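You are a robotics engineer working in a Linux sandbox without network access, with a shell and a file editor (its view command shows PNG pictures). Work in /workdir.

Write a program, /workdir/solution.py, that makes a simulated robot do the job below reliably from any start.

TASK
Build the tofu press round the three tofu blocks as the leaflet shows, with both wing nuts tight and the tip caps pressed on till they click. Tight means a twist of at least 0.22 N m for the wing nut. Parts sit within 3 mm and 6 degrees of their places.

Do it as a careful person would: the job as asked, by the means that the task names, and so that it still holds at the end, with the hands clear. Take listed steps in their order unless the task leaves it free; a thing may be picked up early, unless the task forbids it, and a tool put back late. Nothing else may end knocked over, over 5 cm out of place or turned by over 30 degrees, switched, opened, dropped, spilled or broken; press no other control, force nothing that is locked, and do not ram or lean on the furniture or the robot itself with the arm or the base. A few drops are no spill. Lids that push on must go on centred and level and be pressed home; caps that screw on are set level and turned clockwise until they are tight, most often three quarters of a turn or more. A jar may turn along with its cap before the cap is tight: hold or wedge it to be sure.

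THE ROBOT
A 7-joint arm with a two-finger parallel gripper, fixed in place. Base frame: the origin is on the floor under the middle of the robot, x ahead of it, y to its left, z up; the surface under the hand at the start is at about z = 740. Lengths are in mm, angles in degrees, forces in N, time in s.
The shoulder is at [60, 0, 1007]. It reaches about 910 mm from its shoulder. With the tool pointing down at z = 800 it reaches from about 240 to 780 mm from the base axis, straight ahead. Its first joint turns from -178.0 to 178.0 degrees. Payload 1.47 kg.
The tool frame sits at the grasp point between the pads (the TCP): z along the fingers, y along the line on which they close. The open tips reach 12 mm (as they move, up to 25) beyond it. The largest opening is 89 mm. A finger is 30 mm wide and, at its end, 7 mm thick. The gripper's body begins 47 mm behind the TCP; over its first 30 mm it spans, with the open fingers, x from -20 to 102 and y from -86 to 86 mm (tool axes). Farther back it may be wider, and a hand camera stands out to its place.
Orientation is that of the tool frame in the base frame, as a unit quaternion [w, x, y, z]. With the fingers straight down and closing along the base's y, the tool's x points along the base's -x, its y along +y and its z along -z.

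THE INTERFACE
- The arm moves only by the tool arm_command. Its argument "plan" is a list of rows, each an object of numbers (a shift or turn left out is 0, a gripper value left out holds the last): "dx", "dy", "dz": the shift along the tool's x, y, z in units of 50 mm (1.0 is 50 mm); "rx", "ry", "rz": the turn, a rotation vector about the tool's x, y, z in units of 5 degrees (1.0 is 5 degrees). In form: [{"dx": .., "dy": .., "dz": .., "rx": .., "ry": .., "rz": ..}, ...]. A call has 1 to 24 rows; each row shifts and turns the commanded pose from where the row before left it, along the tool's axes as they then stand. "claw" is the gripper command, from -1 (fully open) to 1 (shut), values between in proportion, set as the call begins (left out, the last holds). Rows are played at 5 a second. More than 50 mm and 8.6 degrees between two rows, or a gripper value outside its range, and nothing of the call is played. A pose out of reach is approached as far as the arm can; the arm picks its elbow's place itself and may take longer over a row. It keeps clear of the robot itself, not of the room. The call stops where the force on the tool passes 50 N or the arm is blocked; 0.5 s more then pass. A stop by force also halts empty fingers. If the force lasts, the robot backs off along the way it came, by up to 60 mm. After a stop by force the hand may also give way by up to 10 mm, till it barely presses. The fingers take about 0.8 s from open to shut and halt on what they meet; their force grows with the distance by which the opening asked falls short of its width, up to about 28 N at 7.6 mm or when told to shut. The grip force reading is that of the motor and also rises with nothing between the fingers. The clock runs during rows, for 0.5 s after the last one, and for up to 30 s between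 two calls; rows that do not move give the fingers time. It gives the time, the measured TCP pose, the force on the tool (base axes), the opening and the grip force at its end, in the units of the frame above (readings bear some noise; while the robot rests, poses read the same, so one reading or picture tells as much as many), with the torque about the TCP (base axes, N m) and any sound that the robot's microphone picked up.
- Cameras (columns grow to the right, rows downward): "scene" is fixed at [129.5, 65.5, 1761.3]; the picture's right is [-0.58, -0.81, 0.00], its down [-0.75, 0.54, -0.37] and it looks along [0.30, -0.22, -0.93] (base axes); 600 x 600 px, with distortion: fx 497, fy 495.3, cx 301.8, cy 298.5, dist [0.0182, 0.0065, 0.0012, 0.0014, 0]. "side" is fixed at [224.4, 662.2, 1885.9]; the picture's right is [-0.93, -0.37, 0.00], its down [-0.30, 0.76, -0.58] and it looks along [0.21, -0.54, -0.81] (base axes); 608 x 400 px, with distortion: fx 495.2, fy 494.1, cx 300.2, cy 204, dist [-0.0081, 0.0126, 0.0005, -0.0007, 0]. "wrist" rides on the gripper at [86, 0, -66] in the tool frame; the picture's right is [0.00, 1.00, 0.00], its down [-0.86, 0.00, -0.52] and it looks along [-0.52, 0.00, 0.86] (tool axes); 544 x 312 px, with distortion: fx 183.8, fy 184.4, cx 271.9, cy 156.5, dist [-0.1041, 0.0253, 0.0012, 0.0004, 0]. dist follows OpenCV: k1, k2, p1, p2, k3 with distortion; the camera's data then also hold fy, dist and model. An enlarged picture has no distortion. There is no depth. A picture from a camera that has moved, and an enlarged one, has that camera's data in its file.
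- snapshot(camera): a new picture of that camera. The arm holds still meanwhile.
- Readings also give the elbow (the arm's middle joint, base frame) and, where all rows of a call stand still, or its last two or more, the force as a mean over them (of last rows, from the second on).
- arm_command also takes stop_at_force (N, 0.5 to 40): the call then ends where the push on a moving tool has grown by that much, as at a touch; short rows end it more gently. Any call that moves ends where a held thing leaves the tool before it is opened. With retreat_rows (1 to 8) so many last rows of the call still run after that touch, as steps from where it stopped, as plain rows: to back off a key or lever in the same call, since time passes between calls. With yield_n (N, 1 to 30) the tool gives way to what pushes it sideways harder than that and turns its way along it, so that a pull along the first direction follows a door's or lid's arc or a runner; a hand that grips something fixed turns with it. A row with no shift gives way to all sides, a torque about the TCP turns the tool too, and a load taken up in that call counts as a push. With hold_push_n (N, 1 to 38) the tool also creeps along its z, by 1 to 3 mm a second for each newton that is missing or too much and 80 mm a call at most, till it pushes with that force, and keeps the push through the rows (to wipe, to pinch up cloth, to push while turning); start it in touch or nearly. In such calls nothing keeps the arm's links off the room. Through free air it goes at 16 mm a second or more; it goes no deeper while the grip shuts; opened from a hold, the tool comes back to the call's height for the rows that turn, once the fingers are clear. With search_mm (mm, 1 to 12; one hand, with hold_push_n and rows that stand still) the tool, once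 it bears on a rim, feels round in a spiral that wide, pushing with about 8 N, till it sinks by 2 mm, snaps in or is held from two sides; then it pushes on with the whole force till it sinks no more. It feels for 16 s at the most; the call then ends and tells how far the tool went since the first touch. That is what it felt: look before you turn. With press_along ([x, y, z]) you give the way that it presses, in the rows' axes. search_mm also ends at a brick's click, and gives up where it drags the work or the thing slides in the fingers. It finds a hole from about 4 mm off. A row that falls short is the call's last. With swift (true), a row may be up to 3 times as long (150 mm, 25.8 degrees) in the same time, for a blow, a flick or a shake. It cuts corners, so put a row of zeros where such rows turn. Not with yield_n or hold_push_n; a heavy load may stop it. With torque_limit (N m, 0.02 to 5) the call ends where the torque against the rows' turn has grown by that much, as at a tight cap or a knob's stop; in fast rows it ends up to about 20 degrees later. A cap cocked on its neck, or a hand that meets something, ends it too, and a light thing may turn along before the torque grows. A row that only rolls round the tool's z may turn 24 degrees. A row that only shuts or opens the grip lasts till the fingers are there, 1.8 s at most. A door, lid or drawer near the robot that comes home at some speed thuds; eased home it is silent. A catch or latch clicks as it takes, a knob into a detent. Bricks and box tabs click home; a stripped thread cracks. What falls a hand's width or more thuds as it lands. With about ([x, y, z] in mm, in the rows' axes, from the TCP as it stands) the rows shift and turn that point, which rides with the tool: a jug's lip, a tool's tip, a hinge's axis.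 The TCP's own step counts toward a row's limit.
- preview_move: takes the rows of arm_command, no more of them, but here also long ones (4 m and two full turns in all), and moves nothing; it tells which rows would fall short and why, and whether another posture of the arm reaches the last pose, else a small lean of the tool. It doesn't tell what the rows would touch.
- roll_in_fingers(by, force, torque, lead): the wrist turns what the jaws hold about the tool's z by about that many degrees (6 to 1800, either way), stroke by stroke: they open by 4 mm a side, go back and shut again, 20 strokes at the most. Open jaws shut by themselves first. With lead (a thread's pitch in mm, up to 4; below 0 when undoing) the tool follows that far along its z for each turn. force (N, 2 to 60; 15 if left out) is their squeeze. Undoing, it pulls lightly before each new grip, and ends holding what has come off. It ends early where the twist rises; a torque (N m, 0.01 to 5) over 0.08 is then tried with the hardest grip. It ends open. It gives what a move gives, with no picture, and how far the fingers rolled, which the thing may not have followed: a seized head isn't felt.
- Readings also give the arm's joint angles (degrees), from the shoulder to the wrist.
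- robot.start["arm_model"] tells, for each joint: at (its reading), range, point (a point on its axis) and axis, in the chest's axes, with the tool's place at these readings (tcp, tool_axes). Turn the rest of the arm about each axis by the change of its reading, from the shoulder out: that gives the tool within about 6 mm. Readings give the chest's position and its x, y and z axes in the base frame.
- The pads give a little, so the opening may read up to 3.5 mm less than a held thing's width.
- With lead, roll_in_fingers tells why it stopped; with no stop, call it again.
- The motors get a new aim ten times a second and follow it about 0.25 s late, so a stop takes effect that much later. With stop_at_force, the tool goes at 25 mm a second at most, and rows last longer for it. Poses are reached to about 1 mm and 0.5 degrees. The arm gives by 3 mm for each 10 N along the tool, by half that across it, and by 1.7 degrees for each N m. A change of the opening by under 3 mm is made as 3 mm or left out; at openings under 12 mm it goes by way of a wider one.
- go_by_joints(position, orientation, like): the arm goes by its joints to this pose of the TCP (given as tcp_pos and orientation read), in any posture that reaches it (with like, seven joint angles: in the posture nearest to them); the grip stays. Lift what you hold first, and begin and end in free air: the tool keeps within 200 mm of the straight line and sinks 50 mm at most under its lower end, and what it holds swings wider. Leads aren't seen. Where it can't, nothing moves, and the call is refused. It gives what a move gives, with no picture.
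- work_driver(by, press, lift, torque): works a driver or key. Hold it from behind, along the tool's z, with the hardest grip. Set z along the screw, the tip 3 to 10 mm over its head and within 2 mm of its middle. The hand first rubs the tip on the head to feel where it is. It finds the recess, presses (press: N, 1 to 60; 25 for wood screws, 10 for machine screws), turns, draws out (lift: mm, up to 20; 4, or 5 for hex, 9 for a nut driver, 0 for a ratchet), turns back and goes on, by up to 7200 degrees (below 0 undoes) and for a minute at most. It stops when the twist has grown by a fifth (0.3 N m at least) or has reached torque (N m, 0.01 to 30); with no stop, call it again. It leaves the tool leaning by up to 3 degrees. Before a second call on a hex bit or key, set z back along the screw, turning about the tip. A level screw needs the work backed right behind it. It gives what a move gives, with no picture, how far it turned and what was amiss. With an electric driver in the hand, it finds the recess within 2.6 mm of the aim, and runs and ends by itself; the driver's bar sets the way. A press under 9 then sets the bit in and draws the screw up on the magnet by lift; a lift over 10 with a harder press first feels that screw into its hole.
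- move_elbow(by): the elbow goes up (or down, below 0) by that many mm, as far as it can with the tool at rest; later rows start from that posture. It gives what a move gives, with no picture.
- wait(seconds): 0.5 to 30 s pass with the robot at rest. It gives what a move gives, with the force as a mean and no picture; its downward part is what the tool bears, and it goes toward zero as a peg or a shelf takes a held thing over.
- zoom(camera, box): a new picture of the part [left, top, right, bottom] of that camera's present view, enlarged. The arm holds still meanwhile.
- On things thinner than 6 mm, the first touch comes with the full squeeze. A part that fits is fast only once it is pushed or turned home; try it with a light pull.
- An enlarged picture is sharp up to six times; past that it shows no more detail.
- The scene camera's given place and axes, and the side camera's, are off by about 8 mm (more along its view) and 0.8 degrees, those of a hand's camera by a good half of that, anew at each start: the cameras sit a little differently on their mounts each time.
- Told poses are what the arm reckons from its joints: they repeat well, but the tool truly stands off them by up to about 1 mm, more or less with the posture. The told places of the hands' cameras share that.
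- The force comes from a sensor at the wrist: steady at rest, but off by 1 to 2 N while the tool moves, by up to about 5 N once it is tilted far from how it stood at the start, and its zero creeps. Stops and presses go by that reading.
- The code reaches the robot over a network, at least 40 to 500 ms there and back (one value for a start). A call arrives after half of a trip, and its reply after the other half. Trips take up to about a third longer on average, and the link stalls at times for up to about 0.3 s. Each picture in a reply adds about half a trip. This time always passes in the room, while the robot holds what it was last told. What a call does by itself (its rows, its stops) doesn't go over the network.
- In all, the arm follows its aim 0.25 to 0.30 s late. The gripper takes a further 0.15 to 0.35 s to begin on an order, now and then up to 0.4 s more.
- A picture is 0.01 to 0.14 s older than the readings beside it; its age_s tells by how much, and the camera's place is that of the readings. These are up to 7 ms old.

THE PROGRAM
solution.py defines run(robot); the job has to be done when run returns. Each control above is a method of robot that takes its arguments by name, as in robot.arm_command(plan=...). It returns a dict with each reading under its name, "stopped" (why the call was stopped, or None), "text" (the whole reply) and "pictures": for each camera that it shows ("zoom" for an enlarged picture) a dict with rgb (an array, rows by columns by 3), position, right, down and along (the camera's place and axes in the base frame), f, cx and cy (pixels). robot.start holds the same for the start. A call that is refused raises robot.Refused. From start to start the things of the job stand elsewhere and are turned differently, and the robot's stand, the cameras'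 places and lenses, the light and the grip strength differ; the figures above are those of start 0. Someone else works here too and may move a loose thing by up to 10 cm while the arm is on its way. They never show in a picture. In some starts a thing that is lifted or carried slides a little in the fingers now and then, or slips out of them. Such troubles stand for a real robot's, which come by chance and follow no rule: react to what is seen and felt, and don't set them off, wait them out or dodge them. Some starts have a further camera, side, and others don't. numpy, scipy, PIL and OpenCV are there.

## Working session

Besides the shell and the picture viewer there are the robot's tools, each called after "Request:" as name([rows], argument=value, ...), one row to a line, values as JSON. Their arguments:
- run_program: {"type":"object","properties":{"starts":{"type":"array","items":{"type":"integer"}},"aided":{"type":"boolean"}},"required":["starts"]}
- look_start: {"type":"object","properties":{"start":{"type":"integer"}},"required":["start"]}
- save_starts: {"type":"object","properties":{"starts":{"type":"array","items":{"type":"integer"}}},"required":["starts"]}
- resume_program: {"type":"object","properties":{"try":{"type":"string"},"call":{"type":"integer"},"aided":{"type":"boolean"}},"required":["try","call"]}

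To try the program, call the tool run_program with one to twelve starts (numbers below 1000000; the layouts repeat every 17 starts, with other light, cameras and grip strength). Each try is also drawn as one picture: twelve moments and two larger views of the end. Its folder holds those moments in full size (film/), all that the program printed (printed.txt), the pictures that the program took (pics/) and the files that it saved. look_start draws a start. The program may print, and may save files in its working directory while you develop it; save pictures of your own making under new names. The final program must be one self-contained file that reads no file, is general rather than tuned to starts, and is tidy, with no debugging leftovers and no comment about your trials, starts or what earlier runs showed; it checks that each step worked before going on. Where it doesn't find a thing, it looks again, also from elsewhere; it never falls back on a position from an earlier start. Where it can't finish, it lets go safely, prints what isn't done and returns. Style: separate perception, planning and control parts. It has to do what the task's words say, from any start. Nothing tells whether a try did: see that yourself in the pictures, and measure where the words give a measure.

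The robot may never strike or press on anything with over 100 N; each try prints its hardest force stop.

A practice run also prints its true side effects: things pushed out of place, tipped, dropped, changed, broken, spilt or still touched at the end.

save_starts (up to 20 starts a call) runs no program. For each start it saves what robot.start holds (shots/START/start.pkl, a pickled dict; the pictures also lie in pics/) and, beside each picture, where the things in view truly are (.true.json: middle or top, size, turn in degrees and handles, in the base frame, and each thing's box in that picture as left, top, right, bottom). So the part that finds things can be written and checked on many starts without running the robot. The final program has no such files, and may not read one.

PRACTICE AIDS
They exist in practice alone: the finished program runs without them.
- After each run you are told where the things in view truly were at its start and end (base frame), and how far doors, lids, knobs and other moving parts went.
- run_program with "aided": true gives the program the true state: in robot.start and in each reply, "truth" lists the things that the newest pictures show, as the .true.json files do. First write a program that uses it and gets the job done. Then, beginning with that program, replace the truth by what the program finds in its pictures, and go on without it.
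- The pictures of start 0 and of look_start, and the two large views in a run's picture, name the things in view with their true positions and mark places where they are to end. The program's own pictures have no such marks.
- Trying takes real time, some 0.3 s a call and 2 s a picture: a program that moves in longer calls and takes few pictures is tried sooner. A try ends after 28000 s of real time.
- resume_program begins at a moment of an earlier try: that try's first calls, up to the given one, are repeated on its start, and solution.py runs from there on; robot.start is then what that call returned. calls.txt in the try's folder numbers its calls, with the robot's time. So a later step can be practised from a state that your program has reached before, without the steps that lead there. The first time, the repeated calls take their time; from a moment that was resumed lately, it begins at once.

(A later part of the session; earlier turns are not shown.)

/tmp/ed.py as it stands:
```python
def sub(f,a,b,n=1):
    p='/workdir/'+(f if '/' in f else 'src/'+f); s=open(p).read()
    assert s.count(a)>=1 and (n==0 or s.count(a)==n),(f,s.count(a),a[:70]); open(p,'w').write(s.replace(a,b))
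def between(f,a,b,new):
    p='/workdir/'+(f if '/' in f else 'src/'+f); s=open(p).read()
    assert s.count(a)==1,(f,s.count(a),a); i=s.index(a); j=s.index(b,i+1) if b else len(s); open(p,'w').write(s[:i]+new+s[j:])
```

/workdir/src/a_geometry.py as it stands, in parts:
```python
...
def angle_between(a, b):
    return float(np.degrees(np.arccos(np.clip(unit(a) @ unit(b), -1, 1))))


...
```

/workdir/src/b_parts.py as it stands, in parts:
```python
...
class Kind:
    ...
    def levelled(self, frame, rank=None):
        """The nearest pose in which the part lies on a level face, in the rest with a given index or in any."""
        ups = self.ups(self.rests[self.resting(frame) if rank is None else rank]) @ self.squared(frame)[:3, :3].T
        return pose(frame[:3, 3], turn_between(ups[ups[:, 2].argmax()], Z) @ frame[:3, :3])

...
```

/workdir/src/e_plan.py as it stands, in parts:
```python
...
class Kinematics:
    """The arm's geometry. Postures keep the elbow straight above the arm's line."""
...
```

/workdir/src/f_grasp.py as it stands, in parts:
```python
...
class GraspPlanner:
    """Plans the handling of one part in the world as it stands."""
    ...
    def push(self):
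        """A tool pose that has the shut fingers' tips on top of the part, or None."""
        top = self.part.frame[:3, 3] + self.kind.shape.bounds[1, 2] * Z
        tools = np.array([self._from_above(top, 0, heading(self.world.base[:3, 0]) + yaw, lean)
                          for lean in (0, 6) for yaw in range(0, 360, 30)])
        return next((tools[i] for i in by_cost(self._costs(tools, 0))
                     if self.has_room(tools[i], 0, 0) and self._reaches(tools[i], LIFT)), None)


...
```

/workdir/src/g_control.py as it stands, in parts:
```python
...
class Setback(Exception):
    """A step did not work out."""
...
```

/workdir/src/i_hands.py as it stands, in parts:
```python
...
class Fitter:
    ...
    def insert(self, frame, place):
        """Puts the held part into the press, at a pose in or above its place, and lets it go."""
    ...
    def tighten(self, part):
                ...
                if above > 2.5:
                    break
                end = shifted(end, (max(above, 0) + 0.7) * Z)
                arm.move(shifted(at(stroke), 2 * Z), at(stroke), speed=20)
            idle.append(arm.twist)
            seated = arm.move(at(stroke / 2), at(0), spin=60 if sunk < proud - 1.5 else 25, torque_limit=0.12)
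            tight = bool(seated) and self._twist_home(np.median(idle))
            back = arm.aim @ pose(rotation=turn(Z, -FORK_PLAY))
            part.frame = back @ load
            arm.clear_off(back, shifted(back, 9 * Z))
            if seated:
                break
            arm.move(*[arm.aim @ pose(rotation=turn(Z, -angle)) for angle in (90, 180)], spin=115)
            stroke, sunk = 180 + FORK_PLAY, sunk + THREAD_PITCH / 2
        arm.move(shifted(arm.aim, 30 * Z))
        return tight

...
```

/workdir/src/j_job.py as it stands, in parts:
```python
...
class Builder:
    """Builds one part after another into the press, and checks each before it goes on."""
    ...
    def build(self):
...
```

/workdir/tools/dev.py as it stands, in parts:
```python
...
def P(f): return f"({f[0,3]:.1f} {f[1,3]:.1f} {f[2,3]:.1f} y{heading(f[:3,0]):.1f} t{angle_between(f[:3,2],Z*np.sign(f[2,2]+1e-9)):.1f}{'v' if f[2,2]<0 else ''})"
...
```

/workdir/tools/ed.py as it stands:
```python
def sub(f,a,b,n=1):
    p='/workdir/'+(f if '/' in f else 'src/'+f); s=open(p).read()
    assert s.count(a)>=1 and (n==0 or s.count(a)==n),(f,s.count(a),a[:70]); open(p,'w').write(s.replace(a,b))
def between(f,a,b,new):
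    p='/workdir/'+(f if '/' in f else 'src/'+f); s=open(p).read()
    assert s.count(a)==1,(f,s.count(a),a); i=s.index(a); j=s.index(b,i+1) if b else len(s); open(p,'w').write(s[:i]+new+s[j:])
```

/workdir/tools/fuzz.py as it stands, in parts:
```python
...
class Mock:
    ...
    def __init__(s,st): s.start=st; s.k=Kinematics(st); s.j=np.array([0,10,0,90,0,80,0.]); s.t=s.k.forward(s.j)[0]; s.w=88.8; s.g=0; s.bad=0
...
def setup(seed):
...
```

```bash
cd /workdir && cat src/g_control.py src/h_search.py
```

```text
from f_grasp import *  # BUILD-DROP

# ======================================================================================
# Control: the arm, the gripper and the wrist camera
# ======================================================================================


class Setback(Exception):
    """A step did not work out."""


class Arm:
    """Moves the tool. It keeps an estimate of the commanded pose (aim), from which the rows of a call count."""

    BENT_WRIST = 22.0

    def __init__(self, robot):
        self.robot, self.state = robot, robot.start
        self.aim, self.readings, self.sounds = self.tool, 1, ""

    @property
    def tool(self):
        return pose(self.state["tcp_pos"], Rotation.from_quat(np.roll(self.state["orientation"], -1)).as_matrix())

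    @property
    def joints(self):
        return np.array(self.state["joint angles"], float)

    @property
    def opening(self):
        return float(self.state["grip_width"])

    @property
    def squeeze(self):
        return float(self.state["grasp_force"])

    @property
    def force(self):
        return np.array(self.state.get("mean force", self.state["wrist_force"]), float)

    @property
    def twist(self):
        """The torque against a clockwise turn of the fingers."""
        return float(np.array(self.state["torque"]) @ -self.tool[:3, 2])

    @property
    def clicked(self):
        return "snap" in self.sounds or "click" in self.sounds

    def _call(self, control, **arguments):
        try:
            self.state = control(**arguments)
        except self.robot.Refused as refusal:
            raise Setback(f"a move was refused ({refusal})") from refusal
        self.sounds += str(self.state.get("heard") or "")

    def _rows(self, goals, speed, spin):
        """Rows that lead through poses. They are played in whole tenths, so each makes up for the one before."""
        rows, at = [], self.aim
        for start, goal in zip((self.aim,) + goals, goals):
            distance, angle = gap(start, goal)
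            count = int(np.ceil(max(distance / (speed / 5), angle / (spin / 5), 1)))
            for i in range(count):
                step = inverse(at) @ nudged(start, offset(start, goal) * (i + 1) / count)
                shift, rotation = np.round(step[:3, 3], 1), np.round(turn_vector(step), 1)
                rows.append(dict(zip(("dx", "dy", "dz", "rx", "ry", "rz"), np.r_[shift / 50, rotation / 5].tolist())))
                at = at @ nudged(np.eye(4), np.r_[shift, np.radians(rotation)])
        return rows

    def move(self, *goals, speed=120.0, spin=35.0, settle=2, **limits):
        """Goes through poses in straight lines (mm and degrees a second). Returns why it stopped, if it did."""
        rows, before = self._rows(goals, speed, spin) + [{}] * settle, ((self.aim,) + goals)[-2]
        for first in range(0, len(rows), 24):
            self._call(self.robot.arm_command, plan=rows[first:first + 24], **limits)
            if self.state["stopped"]:
                self.aim, self.readings = self.tool, 1
                return self.state["stopped"]
        tool, self.aim = self.tool, goals[-1]
        if np.linalg.norm(self.force) < 3 and gap(before, self.aim)[0] > 1.5:
            self.readings, error = self.readings + 1, offset(self.aim, tool)
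            self.aim = nudged(self.aim, error / (min(self.readings, 3) if np.linalg.norm(error[:3]) < 1.2 else 1.1))
        return None

    def clear_off(self, *goals):
        """Takes the hand away from a part. That may end in a stop as the part leaves the fingers, so it tries again."""
        if all(self.move(*goals, speed=50) for _ in range(3)):
            raise Setback("the hand is caught")

    def approach(self, goal, touch):
        """Goes to a pose, slowly at the end, unless it touches something with that force. Returns whether it did."""
        last = shifted(goal, 6 * unit(self.aim[:3, 3] - goal[:3, 3]))
        return bool(self.move(last, speed=25, settle=0, stop_at_force=touch) or self.move(goal, speed=8, stop_at_force=touch))

    def settle_at(self, goal, points):
        """Brings some points of the tool frame exactly to a pose. The joints stick over short ways, so it takes a run-up."""
        for attempt in range(3):
            self.move(shifted(goal, turn(Z, 120 * attempt) @ [2, 0, 3]), goal, speed=40)
            if np.abs(apply(goal - self.tool, points)[:, :2]).max() < 0.35:
                return

    def _raise_elbow(self):
        """Brings the elbow back up if straight moves have swung it aside."""
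        if abs(self.joints[2]) > 50:
            self._call(self.robot.move_elbow, by=300)
            self.aim, self.readings = self.tool, 1

    def _way(self, planner, goal):
        """A clear way to a pose. Where there is none from here, the hand first rises."""
        self._raise_elbow()
        for _ in range(4):
            way = planner.corners(self.joints, goal)
            if way:
                return way
            if planner.kinematics.solve(goal) is None or self.aim[2, 3] > planner.world.table + 300:
                break
            self.move(shifted(self.aim, 50 * Z), speed=25, stop_at_force=8)
        raise Setback("there is no clear way")

    def travel(self, world, goal, part=None, load=None):
        """Goes to a pose by joint moves; the load is the pose in the tool frame of a part in the fingers."""
        for tool, joints in self._way(WayPlanner(world, self.opening, part, load), goal):
            orientation = np.roll(Rotation.from_matrix(tool[:3, :3]).as_quat(), 1)
            try:
                self._call(self.robot.go_by_joints, position=tool[:3, 3].tolist(), orientation=orientation.tolist(),
                           like=joints.tolist())
                self.aim, self.readings = self.tool, 1
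            except Setback:
                self.move(*[world.kinematics.forward(posture)[0] for posture in postures_between(self.joints, joints, 24)], tool)
            if self.state["stopped"] or gap(self.tool, tool)[0] > 10:
                raise Setback(self.state["stopped"] or "the arm fell short")

    def carry(self, world, goal, part, load):
        """Takes a part to a pose low and slowly, so that it can't fall or fly far. Returns whether it got there.

        Only where the wrist has to stretch out on the way does it go by joint moves.
        """
        planner = WayPlanner(world, self.opening, part, load)
        way = self._way(planner, goal)
        if min(self.joints[5], *(joints[5] for _, joints in way)) > self.BENT_WRIST:
            if self.move(*planner.low_path(self.joints, way), speed=150, spin=40):
                return False
            self._raise_elbow()
        if gap(self.tool, goal)[0] > 5:
            self.travel(world, goal, part, load)
        return True

    def grip(self, opening):
        claw = float(np.clip(1 - 2 * opening / WIDEST, -1, 1))
        self._call(self.robot.arm_command, plan=[{}], claw=claw)
        if self.state["stopped"]:
            self.aim, self.readings = self.tool, 1
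            self.rest()

    def rest(self):
        self._call(self.robot.wait, seconds=0.5)


class Camera:
    """Takes enlarged pictures with the wrist camera."""

    FIELD = np.array([1.5, 0.85])
    SHARPEST = 6.0

    def __init__(self, arm):
        lens = arm.robot.start["pictures"]["wrist"]
        self.arm, self.tint, self.readings = arm, np.zeros(3), []
        self.told_mount, self.told_shift = inverse(arm.tool) @ self._told_place(lens), np.zeros(3)
        self.mount = self.told_mount
        self.size = np.array(lens["rgb"].shape[1::-1], float)
        self.matrix = np.array([[lens["f"], 0, lens["cx"]], [0, lens.get("fy", lens["f"]), lens["cy"]], [0, 0, 1]])
        self.distortion = np.array(lens.get("dist", np.zeros(5)), float)

    def _zoom(self, low, high):
        """The picture of a box given in undistorted picture coordinates at a depth of 1."""
        rays = grid(np.linspace(low[0], high[0], 3), np.linspace(low[1], high[1], 3), [1])
        pixels = cv2.projectPoints(rays, np.zeros(3), np.zeros(3), self.matrix, self.distortion)[0][:, 0]
        box = np.clip([pixels.min(0) - 1, pixels.max(0) + 1], 0, self.size)
        return self.arm.robot.zoom(camera="wrist", box=box.ravel().tolist())["pictures"]["zoom"]

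    @staticmethod
    def _told_place(picture):
        axes = Rotation.from_matrix(np.transpose([picture["right"], picture["down"], picture["along"]]))
        return pose(picture["position"], axes.as_matrix())

    def _tool_at(self, place):
        """The tool's pose from the camera's told place, which is finer than the arm's reading."""
        return shifted(place @ inverse(self.told_mount), -self.told_shift)

    def align(self, views):
        """Matches the camera's told places so far to the arm's readings, and corrects the given views by that."""
        viewpoints = [shifted(view.tool, self.told_shift) @ self.told_mount for view in views]
        tools, places = np.swapaxes(self.readings, 0, 1)
        rows = [np.hstack([tool[:3, :3], np.eye(3)]) for tool in tools] + [np.diag([0, 0, 0, 0.25, 0.25, 0.8])]
        shifts = np.linalg.lstsq(np.vstack(rows), np.r_[(places - tools)[:, :3, 3].ravel(), np.zeros(6)], rcond=None)[0]
        rotation = Rotation.from_matrix(np.swapaxes(tools, 1, 2)[:, :3, :3] @ places[:, :3, :3]).mean().as_matrix()
        self.told_mount, self.told_shift = pose(shifts[:3], rotation), shifts[3:]
        for view, place in zip(views, viewpoints):
            view.tool = self._tool_at(place)

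    def view(self, points=None, tiles=1):
        """A view that shows the given points (or all ahead of the fingers), pieced from so many pictures."""
        low, high = -self.FIELD, self.FIELD * [1, 0.2]
        if points is not None:
            local = apply(inverse(self.arm.tool @ self.mount), points)
            flat = np.clip(local[:, :2] / np.maximum(local[:, 2:], 5), -self.FIELD, self.FIELD)
            low, high = flat.min(0), flat.max(0)
        whole = self.size / self.matrix[0, 0]
        layouts = [np.array([across, down]) for across in range(1, tiles + 1) for down in range(1, tiles // across + 1)]
        zooms = [min(self.SHARPEST, *(whole * layout / (high - low + 1e-6))) for layout in layouts]
        best = int(np.argmax([zoom * 0.97 ** layout.prod() for zoom, layout in zip(zooms, layouts)]))
        layout, span = layouts[best], np.minimum(whole * layouts[best] / zooms[best], 2 * self.FIELD)
        low = np.clip((low + high - span) / 2, -self.FIELD, self.FIELD - span)
        cells = grid(range(layout[0]), range(layout[1]))
        pictures = [self._zoom(low + span * cell / layout, low + span * (cell + 1) / layout) for cell in cells]
        rgb, focal, centre = pictures[0]["rgb"], pictures[0]["f"], (pictures[0]["cx"], pictures[0]["cy"])
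        if len(pictures) > 1:
            focal = max(picture["f"] for picture in pictures)
            centre, size = -low * focal, (span * focal).astype(int)
            rgb = np.zeros((size[1], size[0], 3), np.uint8)
            for cell, picture in zip(cells, pictures):
                scale = focal / picture["f"]
                warp = np.column_stack([scale * np.eye(2), centre - scale * np.array([picture["cx"], picture["cy"]])])
                left, top = (size * cell / layout).astype(int)
                rgb[top:, left:] = cv2.warpAffine(picture["rgb"], warp, size.tolist(), flags=cv2.INTER_CUBIC,
                                                  borderMode=cv2.BORDER_REPLICATE)[top:, left:]
        place = self._told_place(pictures[-1])
        self.readings.append((self.arm.tool, place))
        return View(rgb, focal, centre, self._tool_at(place), self.mount, self.arm.opening, self.tint)
from g_control import *  # BUILD-DROP

# ======================================================================================
# The job: looking for things
# ======================================================================================


def drum(centre, radius, heights):
    return np.array([centre + turn(Z, angle) @ [radius, 0, height] for angle in range(0, 360, 30) for height in heights])


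class Scout:
    """Takes the wrist camera round and keeps the world up to date."""

    OVERVIEW_HEIGHT, PATCH_RADIUS = 470.0, 230.0

    def __init__(self, arm, world):
        self.arm, self.world, self.camera = arm, world, Camera(arm)

    def _bearing(self, point):
        return heading(self.world.kinematics.outward(point))

    def _view_from(self, tool, points, tiles):
        """A list with the view from a pose; it is empty if the hand can't get there."""
        try:
            if tool is None:
                return []
            self.arm.travel(self.world, tool)
        except Setback:
            return []
        if self.arm.opening < WIDEST - 5:
            self.arm.grip(WIDEST)
        self.arm.rest()
        view = self.camera.view(points, tiles)
        view.screens += [(shape, frame) for shape, frame in self.world.fixtures if shape is LEAFLET.shape]
        return [view]

    def _views_round(self, target, distance, directions, points, tiles, subject=None):
        views = []
        for direction in directions:
            used = [view.camera[:3, 3] - target for view in views]
            views += self._view_from(plan_view(self.world, target, distance, direction, unlike=used, subject=subject),
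                                     points, tiles)
        return views

    def _overview(self, bearing, aside=0):
        reach, pitch = (400, 27) if aside else (460, 45)
        position = self.world.kinematics.shoulder * [1, 1, 0] + turn(Z, bearing + aside) @ [reach, 0, self.world.table]
        tool = pose(position + self.OVERVIEW_HEIGHT * Z, pointing_down(bearing + aside / 2) @ turn(Y, pitch))
        return self._view_from(tool, None, 4)

    def _table(self, step, heights=(0,), radius=950):
        return self.world.spots(self.world.kinematics.shoulder, radius, step, heights)

    def _spot_base(self, bearing):
        """Looks in one direction after another till the base is in view."""
        for aside in (0, 35, -35, 70, -70, 105, -105):
            for view in self._overview(bearing + aside):
                view.tint = mat_tint([view], self._table(10))
                for fit in find(BASE, [view], self._table(BASE.grain), play=3, least=FAIR):
                    eye = view.camera[:3, 3]
                    position = eye + (fit.frame[:3, 3] - eye) * (self.world.table - eye[2]) / (fit.frame[2, 3] - eye[2])
                    yield pose(position, turn(Z, heading(fit.frame[:3, 0])))

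    def survey(self, bearing):
        """Finds the base, the camera's true mount, the mats, the leaflet and the parts."""
        world, camera = self.world, self.camera
        for world.base in self._spot_base(bearing):
            middle = world.base[:3, 3] + 50 * Z
            bearing = self._bearing(middle)
            overviews = [view for aside in (-28, 0, 28) for view in self._overview(bearing, aside)]
            outline, views = np.vstack([drum(middle, 150, [-45]), drum(middle, 115, [100])]), []
            for side, roll in ((-90, -150), (180, -75), (-90, 0), (90, 0), (180, 75), (90, 150)):
                views += self._view_from(plan_view(world, middle, 370, leaning(bearing + side, 31), (roll, 0.7 * roll)),
                                         outline, 2)
            camera.align(views + overviews)
            fit, mount = calibrate(views + overviews, world.base)
            if fit.edges > FAIR:
                break
        else:
            raise Setback("the base of the press was not found")
        world.base, world.table = fit.frame, fit.frame[2, 3] - 0.4
        camera.mount, camera.tint = mount, mat_tint(overviews, self._table(10))
        for view in overviews:
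            view.tint = camera.tint
        self._find_furniture(overviews)
        mats, views = sorted((frame for _, frame in world.mats), key=lambda frame: gap(frame, self.arm.tool)[0]), []
        for mat in mats:
            views += self._patch_views(mat[:3, 3])
            self._find_rack(mat, views[-3:])
        self._collect(views, [mat[:3, 3] for mat in mats], self.PATCH_RADIUS)
        self._collect(overviews, [world.kinematics.shoulder], 950)

    def _find_furniture(self, overviews):
        world = self.world
        for fit in find(LEAFLET, [overviews[len(overviews) // 2]], self._table(LEAFLET.grain, radius=1100), play=2):
            world.fixtures.append((LEAFLET.shape, judged(LEAFLET, fit.frame, overviews, (6, 4, 2, 1)).frame))
        for view in overviews:
            view.screens += world.fixtures
        for fit in find(MAT, overviews, self._table(MAT.grain), 2, least=FAIR):
            position = (*fit.frame[:2, 3], world.table + MAT_THICKNESS / 2)
            world.mats.append((MAT.shape, pose(position, turn(Z, heading(fit.frame[:3, 0])))))

    def _find_rack(self, mat, views):
        rack = rack_shape()
        fit = max((fit_shape(rack, mat @ twin, views, (3, 2, 1, 0.6), (mat @ twin, stiffness(1, 0.1))) for twin in MAT.twins()),
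                  key=lambda fit: fit.edges)
        if fit.edges > 0.15:
            self.world.fixtures.append((rack, fit.frame))

    def _collect(self, views, centres, radius):
        """Adds to the world the parts that the views show round some points and that it still lacks."""
        world = self.world
        for kind in sorted(LEAFLET_ORDER, key=lambda kind: -kind.radius):
            if views and world.missing(kind):
                spots = np.vstack([world.spots(centre, radius, kind.grain, kind.levels) for centre in centres])
                for fit in find(kind, views, spots, world.missing(kind), world.things() + world.fixtures[:1]):
                    world.parts.append(Part(kind, world.rested(kind, fit.frame)))

    def _patch_views(self, centre, turned=0):
        """Looks over a patch of the table from three sides."""
        target = np.append(centre[:2], self.world.table + MAT_THICKNESS)
        sides = [leaning(self._bearing(target) + side + turned, 21) for side in (90, 180, -90)]
        return self._views_round(target, 470, sides, drum(target, self.PATCH_RADIUS, (0, 30)), 4)

    def _sightings(self, kind, centre, thorough):
        """Fits of a part round a point: lying as usual and then, if thorough, at any height and turned in any way."""
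        world, views = self.world, self._patch_views(centre)
        known = world.things() + world.fixtures[:1]
        if views:
            yield from find(kind, views, world.spots(centre, self.PATCH_RADIUS, kind.grain, kind.levels), 1, known)
        if views and thorough:
            views += self._patch_views(centre, 45)
            for view in views:
                view.screens += world.things()
            coarse = max(kind.grain, kind.radius / 7)
            for ups, grain, radius in ((None, kind.grain, 200), (all_ups(kind), coarse, 150)):
                yield from find(kind, views, world.perches(centre, radius, grain, kind.radius), 2, known, least=FAIR, ups=ups, grain=grain)

    def search(self, kind, near, place):
        """Looks for a missing part: at its place, round a point, on the press, and then farther and farther away."""
        world, base = self.world, self.world.base[:3, 3]
        part = Part(kind, self.examine(Part(kind, world.base @ place, place)) if world.over_base(pose(near)) else None)
        if part.frame is not None and self.inspect(part):
            return world.parts.append(part)
        patches = [patch for patch in self._table(260, radius=800) if abs(wrap(self._bearing(patch) - self._bearing(base))) < 85]
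        patches.sort(key=lambda patch: np.linalg.norm(patch - near))
        for centre, thorough in [(near, True), (base, True)] + [(patch, False) for patch in patches]:
            for fit in self._sightings(kind, centre, thorough):
                part = Part(kind, fit.frame)
                if self.inspect(part):
                    return world.parts.append(part)
        raise Setback(f"the {kind.name} was not found")

    def _close_views(self, part, turned=0):
        kind, frame = part.kind, part.frame
        bearing, tilt = heading(frame[:3, 0]) + 50, 24
        if kind.round:
            bearing, tilt = (heading(frame[:3, 2]), 34) if abs(frame[2, 2]) < 0.5 else (self._bearing(frame[:3, 3]) + 90, 24)
        points = drum(frame[:3, 3], kind.radius + 12, (-kind.radius / 3, kind.radius / 3))
        sides = [leaning(bearing + side + turned, tilt) for side in (0, 180)]
        views = self._views_round(frame[:3, 3], 165 + kind.radius, sides, points, 1, part)
        for view in views:
            view.screens += self._near(part)
        return views

    def _near(self, part):
        return [(shape, frame) for shape, frame in self.world.things(part) if gap(frame, part.frame)[0] < 170]

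    def inspect(self, part):
        """Measures a loose part from close by. Returns the views, or None if it is not there."""
        for turned in (0, 80):
            views = self._close_views(part, turned)
            if views:
                fit = polished(part.kind, part.frame, views, self.world.table)
                if fit.score < SURE or part.kind.mismatch(fit.frame, part.frame) > 8:
                    spots = self.world.spots(part.frame[:3, 3], 20 + part.kind.radius / 2, part.kind.grain, part.kind.levels)
                    fit = max([fit] + find(part.kind, views, spots, 1, self._near(part)), key=lambda fit: fit.score)
                if fit.score > GOOD:
                    part.frame = self.world.rested(part.kind, fit.frame)
                    return views
                if fit.score < FAIR / 2:
                    break
        return None

    def glance(self, part, views):
        """A last look from where the hand stands. Returns the part's pose, or None if it is no longer there."""
        kind = part.kind
        view = self.camera.view(apply(part.frame, kind.shape.corners * 1.2))
        view.screens += self._near(part)
        alone = judged(kind, part.frame, [view], (1.5, 1, 0.6), (part.frame, stiffness(0.2, 0.3)))
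        if alone.edges < FAIR or kind.mismatch(alone.frame, part.frame) > 3:
            return None
        return self.world.rested(kind, fit_shape(kind.shape, part.frame, views + [view], (0.8, 0.5, 0.4),
                                                 (part.frame, stiffness(1, (0.03, 0.03, 1)))).frame)

    def held(self, part, load, proof):
        """Where a held part sits in the hand."""
        view = self.camera.view(apply(self.arm.tool @ load, part.kind.shape.corners * (1 + 12 / part.kind.radius)),
                                1 + 2 * (part.kind.radius > 50))
        return fit_in_hand(part.kind, load, view, proof)

    def check_base(self, part, load):
        """The base's pose as seen from where the hand stands with a part, or None if it is no longer there."""
        world, press = self.world, self.world.press()
        view = self.camera.view(apply(world.base, BASE.shape.skin), 4)
        view.screens += [(part.kind.shape, view.tool @ load)]
        kept, *others = [fit_on_table(press, world.base @ pose(shift), [view]) for shift in grid((0, -5, 5), (0, -5, 5), [0])]
        whole = max([kept] + others, key=lambda fit: fit.edges + 0.06 * (fit is kept))
        view.screens += [(other.kind.shape, other.frame) for other in world.parts if other.place is not None]
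        if view.shows(apply(world.base, BASE.shape.skin)).mean() < 0.1:
            return world.base
        fit = fit_on_table(BASE.shape, whole.frame, [view])
        base = self._on_table(fit.frame, unit((view.tool @ load - view.camera)[:3, 3] - 15 * Z))
        return base if fit.edges > FAIR and gap(base, world.base)[0] < 2.5 else None

    def _on_table(self, base, sight=-Z):
        """A measured pose of the base, levelled and brought to the table's height along the line of sight."""
        height = self.world.base[2, 3]
        position = base[:3, 3] + sight * (height - base[2, 3]) / min(sight[2], -0.6)
        return pose((*position[:2], height), turn(Z, heading(base[:3, 0])))

    def find_base_again(self):
        """Looks whether the press still stands where it stood, and follows it if not."""
        world = self.world
        for turned in (0, 45):
            views = self._patch_views(world.base[:3, 3], turned)
            fit = views and follow(world.press(), world.base, views, 120, range(-30, 31, 2))
            if fit and fit.edges > FAIR:
                return world.set_base(self._on_table(fit.frame))
        raise Setback("the base of the press was not found")

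    def examine(self, part):
        """The pose of a part that has been put in its place or above it, or None if it is not seen there."""
        kind, seat = part.kind, pose((self.world.base @ part.place)[:3, 3], part.frame[:3, :3])
        starts = [shifted(seat, height * Z) @ pose(rotation=turn(Z, angle))
                  for height in np.arange(0, max(kind.slides) + 9, 3) for angle in range(0, 180, 20 if kind is NUT else 180)]
        for turned in (0, 80, 40):
            views = self._close_views(part, turned)
            fit = max((fit_shape(kind.shape, start, views, (2, 1.5, 1, 0.6, 0.4), (start, stiffness(0.5, (0.5, 0.5, 5))), 0.1)
                       for start in starts), key=lambda fit: fit.edges)
            if fit.edges > FAIR:
                return kind.righted(fit.frame)
        return None
```

```bash
cd /workdir && cat > /tmp/v.py <<'E'
import sys; sys.path.insert(0,'/workdir/tools')
from fuzz import *
print(sorted(round(float(np.linalg.norm((s['base'][:3,3]-Kinematics(st).shoulder)[:2]))) for n,st,s in S))
print(sorted(round(max(float(np.linalg.norm(((s['base']@p)[:3,3]-Kinematics(st).shoulder)[:2])) for p in NUT.places)) for n,st,s in S))
W=GraspPlanner.wrench
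def w(s):
    r=W(s); print('wrench',None if r is None else (P(r[0]),round(angle_between(r[0][:3,2],-Z)))); return r
GraspPlanner.wrench=w; Builder.ATTEMPTS=3
def init(s,*a):
    Exception.__init__(s,*a); print(a[0],[f.name for f in traceback.extract_stack()[-6:-1]])
Setback.__init__=init
n,b=setup(133)
try: b.build()
except Setback: pass
E
python /tmp/v.py
```

```text
[366, 366, 384, 384, 412, 428, 431, 436, 473, 473, 474, 474, 478, 478, 483, 483, 488, 499, 500, 536, 544, 552, 583, 594]
[462, 462, 463, 463, 509, 525, 525, 534, 542, 542, 545, 546, 547, 547, 557, 557, 572, 573, 584, 611, 614, 617, 623, 640]
wrench ('(485.0 338.0 900.3 y128.6 t0.0v)', 0)
wrench ('(598.4 493.1 900.0 y-6.8 t9.0v)', 9)
the wing nut is not home ['<module>', 'build', '_build_in']
wrench ('(598.4 493.1 900.0 y128.6 t9.0v)', 9)
the wing nut is not home ['<module>', 'build', '_build_in']
wrench ('(598.4 493.1 900.0 y-6.8 t9.0v)', 9)
the wing nut is not home ['<module>', 'build', '_build_in']
```

```bash
cd /workdir && grep -n "def levelled" -A12 src/b_parts.py && python - <<'E'
import sys; sys.path.insert(0,'tools')
from ed import *
sub('i_hands.py','part.frame = back @ load','part.frame = part.kind.levelled(back @ load)')
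E
python /tmp/v.py; cp tools/devsol.py solution.py; cat solution.py
```

```text
201:    def levelled(self, frame, rank=None):
202-        """The nearest pose in which the part lies on a level face, in the rest with a given index or in any."""
203-        ups = self.ups(self.rests[self.resting(frame) if rank is None else rank]) @ self.squared(frame)[:3, :3].T
204-        return pose(frame[:3, 3], turn_between(ups[ups[:, 2].argmax()], Z) @ frame[:3, :3])
205-
206-    def mismatch(self, frame, other):
207-        """How far (mm) the part's surface lies apart in two poses, at the most."""
208-        if self.round:
209-            tilt = angle_between(frame[:3, 2], other[:3, 2])
210-            angle = min(tilt, 180 - tilt) if self.reversible else tilt
211-        else:
212-            angle = min(gap(frame @ twin, other)[1] for twin in self.twins())
213-        return gap(frame, other)[0] + self.radius * np.radians(angle)
[366, 366, 384, 384, 412, 428, 431, 436, 473, 473, 474, 474, 478, 478, 483, 483, 488, 499, 500, 536, 544, 552, 583, 594]
[462, 462, 463, 463, 509, 525, 525, 534, 542, 542, 545, 546, 547, 547, 557, 557, 572, 573, 584, 611, 614, 617, 623, 640]
wrench ('(485.0 338.0 900.3 y128.6 t0.0v)', 0)
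wrench ('(598.4 493.1 900.0 y-6.8 t9.0v)', 9)
the hand has no room to press on the tip cap ['build', '_build_in', '_make_fast', 'press', 'press']
import sys; sys.path.insert(0,'/workdir/tools')
import dev
def run(robot): dev.main(robot)
```

```bash
cd /workdir && python - <<'E'
import sys; sys.path.insert(0,'tools')
from ed import *
sub('f_grasp.py','for lean in (0, 6) for yaw','for lean in (0, 6, 10) for yaw')
E
python /tmp/v.py | tail -2; cat tools/dev.py | head -120; cat tools/sb.py
```

```text
wrench ('(485.0 338.0 900.3 y128.6 t0.0v)', 0)
wrench ('(598.4 493.1 900.0 y-6.8 t9.0v)', 9)
"""Development hooks: log every robot call and key step to log.txt, keep views and checkpoints."""
import os
os.environ['OMP_NUM_THREADS']=os.environ['OPENBLAS_NUM_THREADS']='1'
import sys,pickle,time,traceback
sys.path.insert(0,'/workdir/src')
import j_job,h_search,g_control,d_detect
from j_job import *
cv2.setNumThreads(1)
np.set_printoptions(suppress=True,linewidth=200,precision=2)
KINDS={k.name:k for k in LEAFLET_ORDER+(BASE,MAT,LEAFLET)}
T0=time.time(); F=None; FROM=[None]; N=[0]; B=[None]; VIEWS=[]; TRUTH=set()
def log(*a): print(*a,file=F,flush=True)
def P(f): return f"({f[0,3]:.1f} {f[1,3]:.1f} {f[2,3]:.1f} y{heading(f[:3,0]):.1f} t{angle_between(f[:3,2],Z*np.sign(f[2,2]+1e-9)):.1f}{'v' if f[2,2]<0 else ''})"
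def D(a,b): d=inverse(a)@b; return f"d{d[:3,3]} r{turn_vector(d)}"
def nm(shape): return next((n for n,k in KINDS.items() if k.shape is shape),None)
def pack(v): return (cv2.imencode('.png',v.rgb)[1],v.focal,v.centre,v.tool,v.mount,v.opening,v.tint,[(nm(s),f) for s,f in v.screens[1:]])
def unpack(t):
    v=View(cv2.imdecode(t[0],1),*t[1:7]); v.screens+=[(KINDS[n].shape,f) for n,f in t[7] if n]; return v
def state():
    w=B[0].world; c=B[0].scout.camera
    return dict(table=w.table,base=w.base,mats=[f for _,f in w.mats],fix=[(nm(s),f) for s,f in w.fixtures],parts=[(p.kind.name,p.frame.copy(),p.place) for p in w.parts],mount=c.mount,tint=c.tint,told=(c.told_mount,c.told_shift),lost=B[0].lost_at,checked=B[0].tofu_checked,tried=list(w.grasps_tried))
def restore(w,s):
    w.table,w.base=s['table'],s['base']; w.mats=[(MAT.shape,f) for f in s['mats']]; w.fixtures=[(KINDS[n].shape if n else rack_shape(),f) for n,f in s['fix']]
    w.parts=[Part(KINDS[n],f,None if p is None else next(q for q in KINDS[n].places if gap(p,q)[0]<8)) for n,f,p in s['parts']]
def record(tag,**k):
    with open('rec.pkl','ab') as f: pickle.dump(dict(tag=tag,call=N[0],views=[pack(v) for v in VIEWS],truth=set(TRUTH),**k),f)
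    VIEWS.clear(); TRUTH.clear()
def records(d):
    with open(d+'/rec.pkl','rb') as f:
        while True:
            try: yield pickle.load(f)
            except (EOFError,pickle.UnpicklingError): return
class Spy:
    def __init__(s,r): s.r=r; s.start=r.start if 'arm_model' in r.start and 'wrist' in r.start['pictures'] else {**pickle.load(open('/workdir/runs/'+FROM[0]+'/start.pkl','rb')),**{k:v for k,v in r.start.items() if k!='pictures'}}; pickle.dump(dict(s.start),open('start.pkl','wb')); s.Refused=r.Refused
    def __getattr__(s,n):
        def call(**k):
            N[0]+=1
            if time.time()-T0>4200: raise RuntimeError('dev time limit')
            try: l=getattr(s.r,n)(**k)
            except s.r.Refused as e: log(f'  #{N[0]} {n} REFUSED',str(e)[:150],np.round(k.get('like',0))); raise
            for t in (l.get('truth') or []) if n=='zoom' else []:
                if isinstance(t,dict) and 'centre' in t: TRUTH.add((t['name'],tuple(t['centre'])))
            if n!='zoom':
                o={a:round(b,2) for a,b in k.items() if isinstance(b,(int,float)) and a!='seconds'}
                snd=[f'{a}={b}' for a,b in l.items() if 'sound' in a or 'hear' in a]
                log(f"  #{N[0]} {n[:3]}{len(k.get('plan',''))or''} {o or ''} t{l['clock']:.0f} {l['tcp_pos']} F{l.get('mean force',l['wrist_force'])} T{l['torque'][2]} w{l['grip_width']} g{l['grasp_force']} {'STOP '+l['stopped'][:130] if l['stopped'] else ''} {snd or ''}".replace(', ',','))
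            return l
        return call
def hook(cls,name,after,before=lambda *a,**k:None):
    f=getattr(cls,name)
    def g(*a,**k):
        t=time.process_time(); b=before(*a,**k); r=f(*a,**k); after(r,b,time.process_time()-t,*a,**k); return r
    setattr(cls,name,g)
def install():
    hook(h_search,'find',lambda r,b,t,kind,*a,**k: (r or t>2) and log(f' find {kind.name}',*[f'{P(f.frame)}{f.score:.2f}' for f in r],f'{t:.0f}s'))
    hook(h_search,'calibrate',lambda r,b,t,*a: log(f' calib {r[0].edges:.2f}',P(r[0].frame),D(CAMERA_MOUNT,r[1])),lambda v,f,*a:(VIEWS.__setitem__(slice(None),v),record('calib',frame=f)))
    hook(h_search,'polished',lambda r,b,t,kind,f,*a: log(f' inspect {kind.name} {r.score:.2f}',P(r.frame),f'moved {kind.mismatch(f,r.frame):.1f}'))
    hook(Scout,'_collect',lambda r,b,t,s,v,c,*a: (log(f' collect {t:.0f}s'),VIEWS.__setitem__(slice(None),v),record('collect',centres=c,state=b)),lambda *a,**k:state())
    hook(Scout,'_patch_views',lambda r,b,t,s,c,*a: B[0].lost_at is not None and record('patch',centre=c,state=state()))
    hook(Camera,'align',lambda r,b,t,s,v: log(' align',D(CAMERA_MOUNT,s.told_mount),s.told_shift,'res',np.array([gap(s._tool_at(p),t)[0] for t,p in s.readings])))
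    hook(Arm,'carry',lambda r,b,t,s,w,g,*a: log(' carried',r,np.round(s.joints)))
    hook(Camera,'view',lambda r,*a,**k: VIEWS.append(r))
    hook(Scout,'inspect',lambda r,b,t,s,p: record('inspect',kind=p.kind.name,before=b,frame=p.frame,state=state()),lambda s,p:p.frame)
    hook(Scout,'glance',lambda r,b,t,s,p,v: (log(' glance',None if r is None else D(p.frame,r)),record('glance',kind=p.kind.name,frame=p.frame)))
    hook(Scout,'held',lambda r,b,t,s,p,l,*a: (log(f' held {p.kind.name} {r.edges:.2f} d{r.frame[:3,3]-l[:3,3]} r{turn_vector(r.frame@inverse(l))} {t:.1f}s'),record('held',kind=p.kind.name,load=l,frame=r.frame)))
    hook(Scout,'check_base',lambda r,b,t,s,*a: (log(' base',r is not None and D(b,r)),record('base',before=b,frame=r)),lambda s,*a:s.world.base)
    E=[]; hook(h_search,'fit_shape',lambda r,*a,**k: E.append(r.edges))
    hook(Scout,'examine',lambda r,b,t,s,p: (log(f' examine {p.kind.name} {max(E):.2f}',r is not None and f'd{(inverse(s.world.base)@r)[:3,3]-p.place[:3,3]} a{p.kind.error(r,s.world.base@p.place)[1]:.1f}'),record('examine',kind=p.kind.name,before=b,frame=b if r is None else r,place=p.place,state=state())),lambda s,p:(E.clear(),p.frame)[1])
    hook(GraspPlanner,'pick',lambda r,b,t,s,pl: log(f' plan {s.kind.name}',r and f"{P(r[0])} load{r[1].load[:3,3]} w{r[1].width} open{r[2]:.0f}",f'{t:.1f}s'))
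    hook(Builder,'_build_in',lambda *a,**k:None,lambda s,kind,place: (log(f'== {kind.name} {place[:2,3]}'),record('step',kind=kind.name,state=state())))
    hook(Scout,'search',lambda *a,**k:None,lambda s,kind,near,*a: (log(f'== search {kind.name} {near}'),record('step',kind=kind.name,state=state())))
    hook(Builder,'__init__',lambda r,b,t,s,*a: B.__setitem__(0,s))
    hook(Arm,'settle_at',lambda r,b,t,s,g,*a,**k: log(' settle',D(g,s.tool)))
    hook(Fitter,'_feel_in',lambda r,b,t,s,tool,*a: log(f' feel {s.part.kind.name} h{r:.1f} calls {N[0]-b} at',apply(inverse(s.world.base)@s.arm.tool,s.grasp.load[:3,3]),'aim',apply(inverse(s.world.base)@tool,s.grasp.load[:3,3])),lambda *a:N[0])
    hook(Fitter,'tighten',lambda r,*a: log(' tight',r))
    hook(WayPlanner,'corners',lambda r,b,t,s,j,g: r is None and (log(' noway',np.round(j),P(g)),record('noway',joints=j,goal=g,state=state())))
    hook(h_search,'plan_view',lambda r,b,t,w,tg,*a,**k: r is None and log(' noview',tg))
    hook(h_search,'follow',lambda r,b,t,sh,f,*a: log(f' follow {r.edges:.2f}',D(f,r.frame)))
    def init(s,*a): Exception.__init__(s,*a); log(' SETBACK',*a)
    Setback.__init__=init
def main(robot,body=None):
    global F
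    F=open('log.txt','w'); install(); t0=time.time()
    try: (body or j_job.run)(Spy(robot))
    except Exception: log(traceback.format_exc()); print(traceback.format_exc()[-300:])
    print('real',round(time.time()-t0),'cpu',round(time.process_time()),'calls',N[0],'MB',__import__('resource').getrusage(0).ru_maxrss//1024)
def resumed(d,call,then=None):
    FROM[0]=d
    rec=next(r for r in records('/workdir/runs/'+d) if r['tag']=='step' and r['call']==call)
    def body(robot):
        N[0]=call; b=Builder(robot); s=rec['state']; restore(b.world,s); c=b.scout.camera; c.mount,c.tint,(c.told_mount,c.told_shift)=s['mount'],s['tint'],s['told']
        b.lost_at,b.tofu_checked,b.world.grasps_tried=s.get('lost',b.world.base[:3,3]),s.get('checked',True),s.get('tried',[])
        if then: return then(b)
        b.build()
    return body
def dropper(seed,names=None,share=(0.05,1),every=True):
    """Practice only: opens the fingers once per place during the carry to the press."""
    rng=np.random.default_rng(seed); done=set(); carry=Arm.carry
    def dropping(s,world,goal,part,load):
        kind,place=B[0].open_places()[0]; key=id(place) if every else kind.name
        if key in done or not world.over_base(goal@load) or (names and kind.name[:2] not in names): return carry(s,world,goal,part,load)
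        done.add(key); pl=WayPlanner(world,s.opening,part,load); path=pl.low_path(s.joints,s._way(pl,goal))
        n=max(1,int(round(rng.uniform(*share)*len(path)))); w=s.opening
        if n>3: s.move(*path[:n-3],speed=150,spin=40,settle=0)
        s.move(*path[max(n-3,0):n],speed=150,spin=40,claw=1-2*(w+8)/WIDEST); s.grip(w-4 if kind is TOFU else 0)
        log(' DROP',kind.name,n,len(path),np.round(apply(inverse(world.base)@s.tool,load[:3,3]))); return False
    Arm.carry=dropping
def keep_going(b):
    """Practice only: where a place fails, skip it."""
    skip=set(); op=b.open_places; b.open_places=lambda:[s for s in op() if id(s[1]) not in skip]
    while b.open_places():
        try: b.build()
        except Setback as e:
            k,p=b.open_places()[0]; log(' SETBACK FAILED',k.name); print('FAILED',k.name,N[0],e); b.free_hand()
            skip|={id(p) for p in k.places}
            if k in (PLATE,TOFU,LONG_WALL,SHORT_WALL,BLOCK,BAR) and any(b.world.over_base(q.frame) for q in b.world.loose(k)): return
def full(robot):
    b=Builder(robot); b.survey(); keep_going(b)
import sys,re,glob
AB=[('needs another grip','stage'),('has slipped','slip'),('has moved','moved'),('fingers missed the','miss'),("is out of the hand's reach",'reach'),('has slid in the fingers','slid'),('does not go in','stuck'),('is not home','nothome'),('was not found','lost'),('there is no clear way','noway'),('arm fell short','short'),('there is no room to set down the','noroom')]
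NM={'drain plate':'P','tofu block':'T','long wall':'L','short wall':'S','press block':'B','cross bar':'X','nylon washer':'W','wing nut':'N','tip cap':'C'}
for d in sorted(glob.glob(f'/workdir/runs/{sys.argv[1]}*')):
    n=0; ev=[]; kind=None; shown=None; drop=False
    for l in open(d+'/log.txt'):
        t=None
        if l.startswith('  #'):
            n=int(l[3:].split()[0])
            if 'crack' in l: t='CRACK'
            elif 'STOP' in l and not re.search('changed by as much|torque grew|left the tool',l): t='STOP'
            elif 'REFUSED' in l: t='refused'
        elif l.startswith('== '): kind=next(v for k,v in NM.items() if k in l)
        elif l.startswith(' DROP'): t='DROP'+','.join(re.findall(r'-?\d+',l.split('[')[1])); drop=True
        elif l.startswith(' SETBACK'):
            t=next((b for a,b in AB if a in l),l[9:40].strip())
            if 'base' in l: t='base'+t
            if t=='slip' and drop: t=None; drop=False
        elif 'Traceback' in l: t='CRASH'
        if t:
            if kind!=shown: ev.append([f'|{kind}',0,'']); shown=kind
            if ev and ev[-1][0]==t: ev[-1][1]+=1
            else: ev.append([t,1,n])
    print(d.split('/')[-1].replace('start',''),' '.join(f'{t}{"@" if c else ""}{n}'+(f'x{c}' if c>1 else '') for t,c,n in ev)[:int(sys.argv[2]) if len(sys.argv)>2 else 700])
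```

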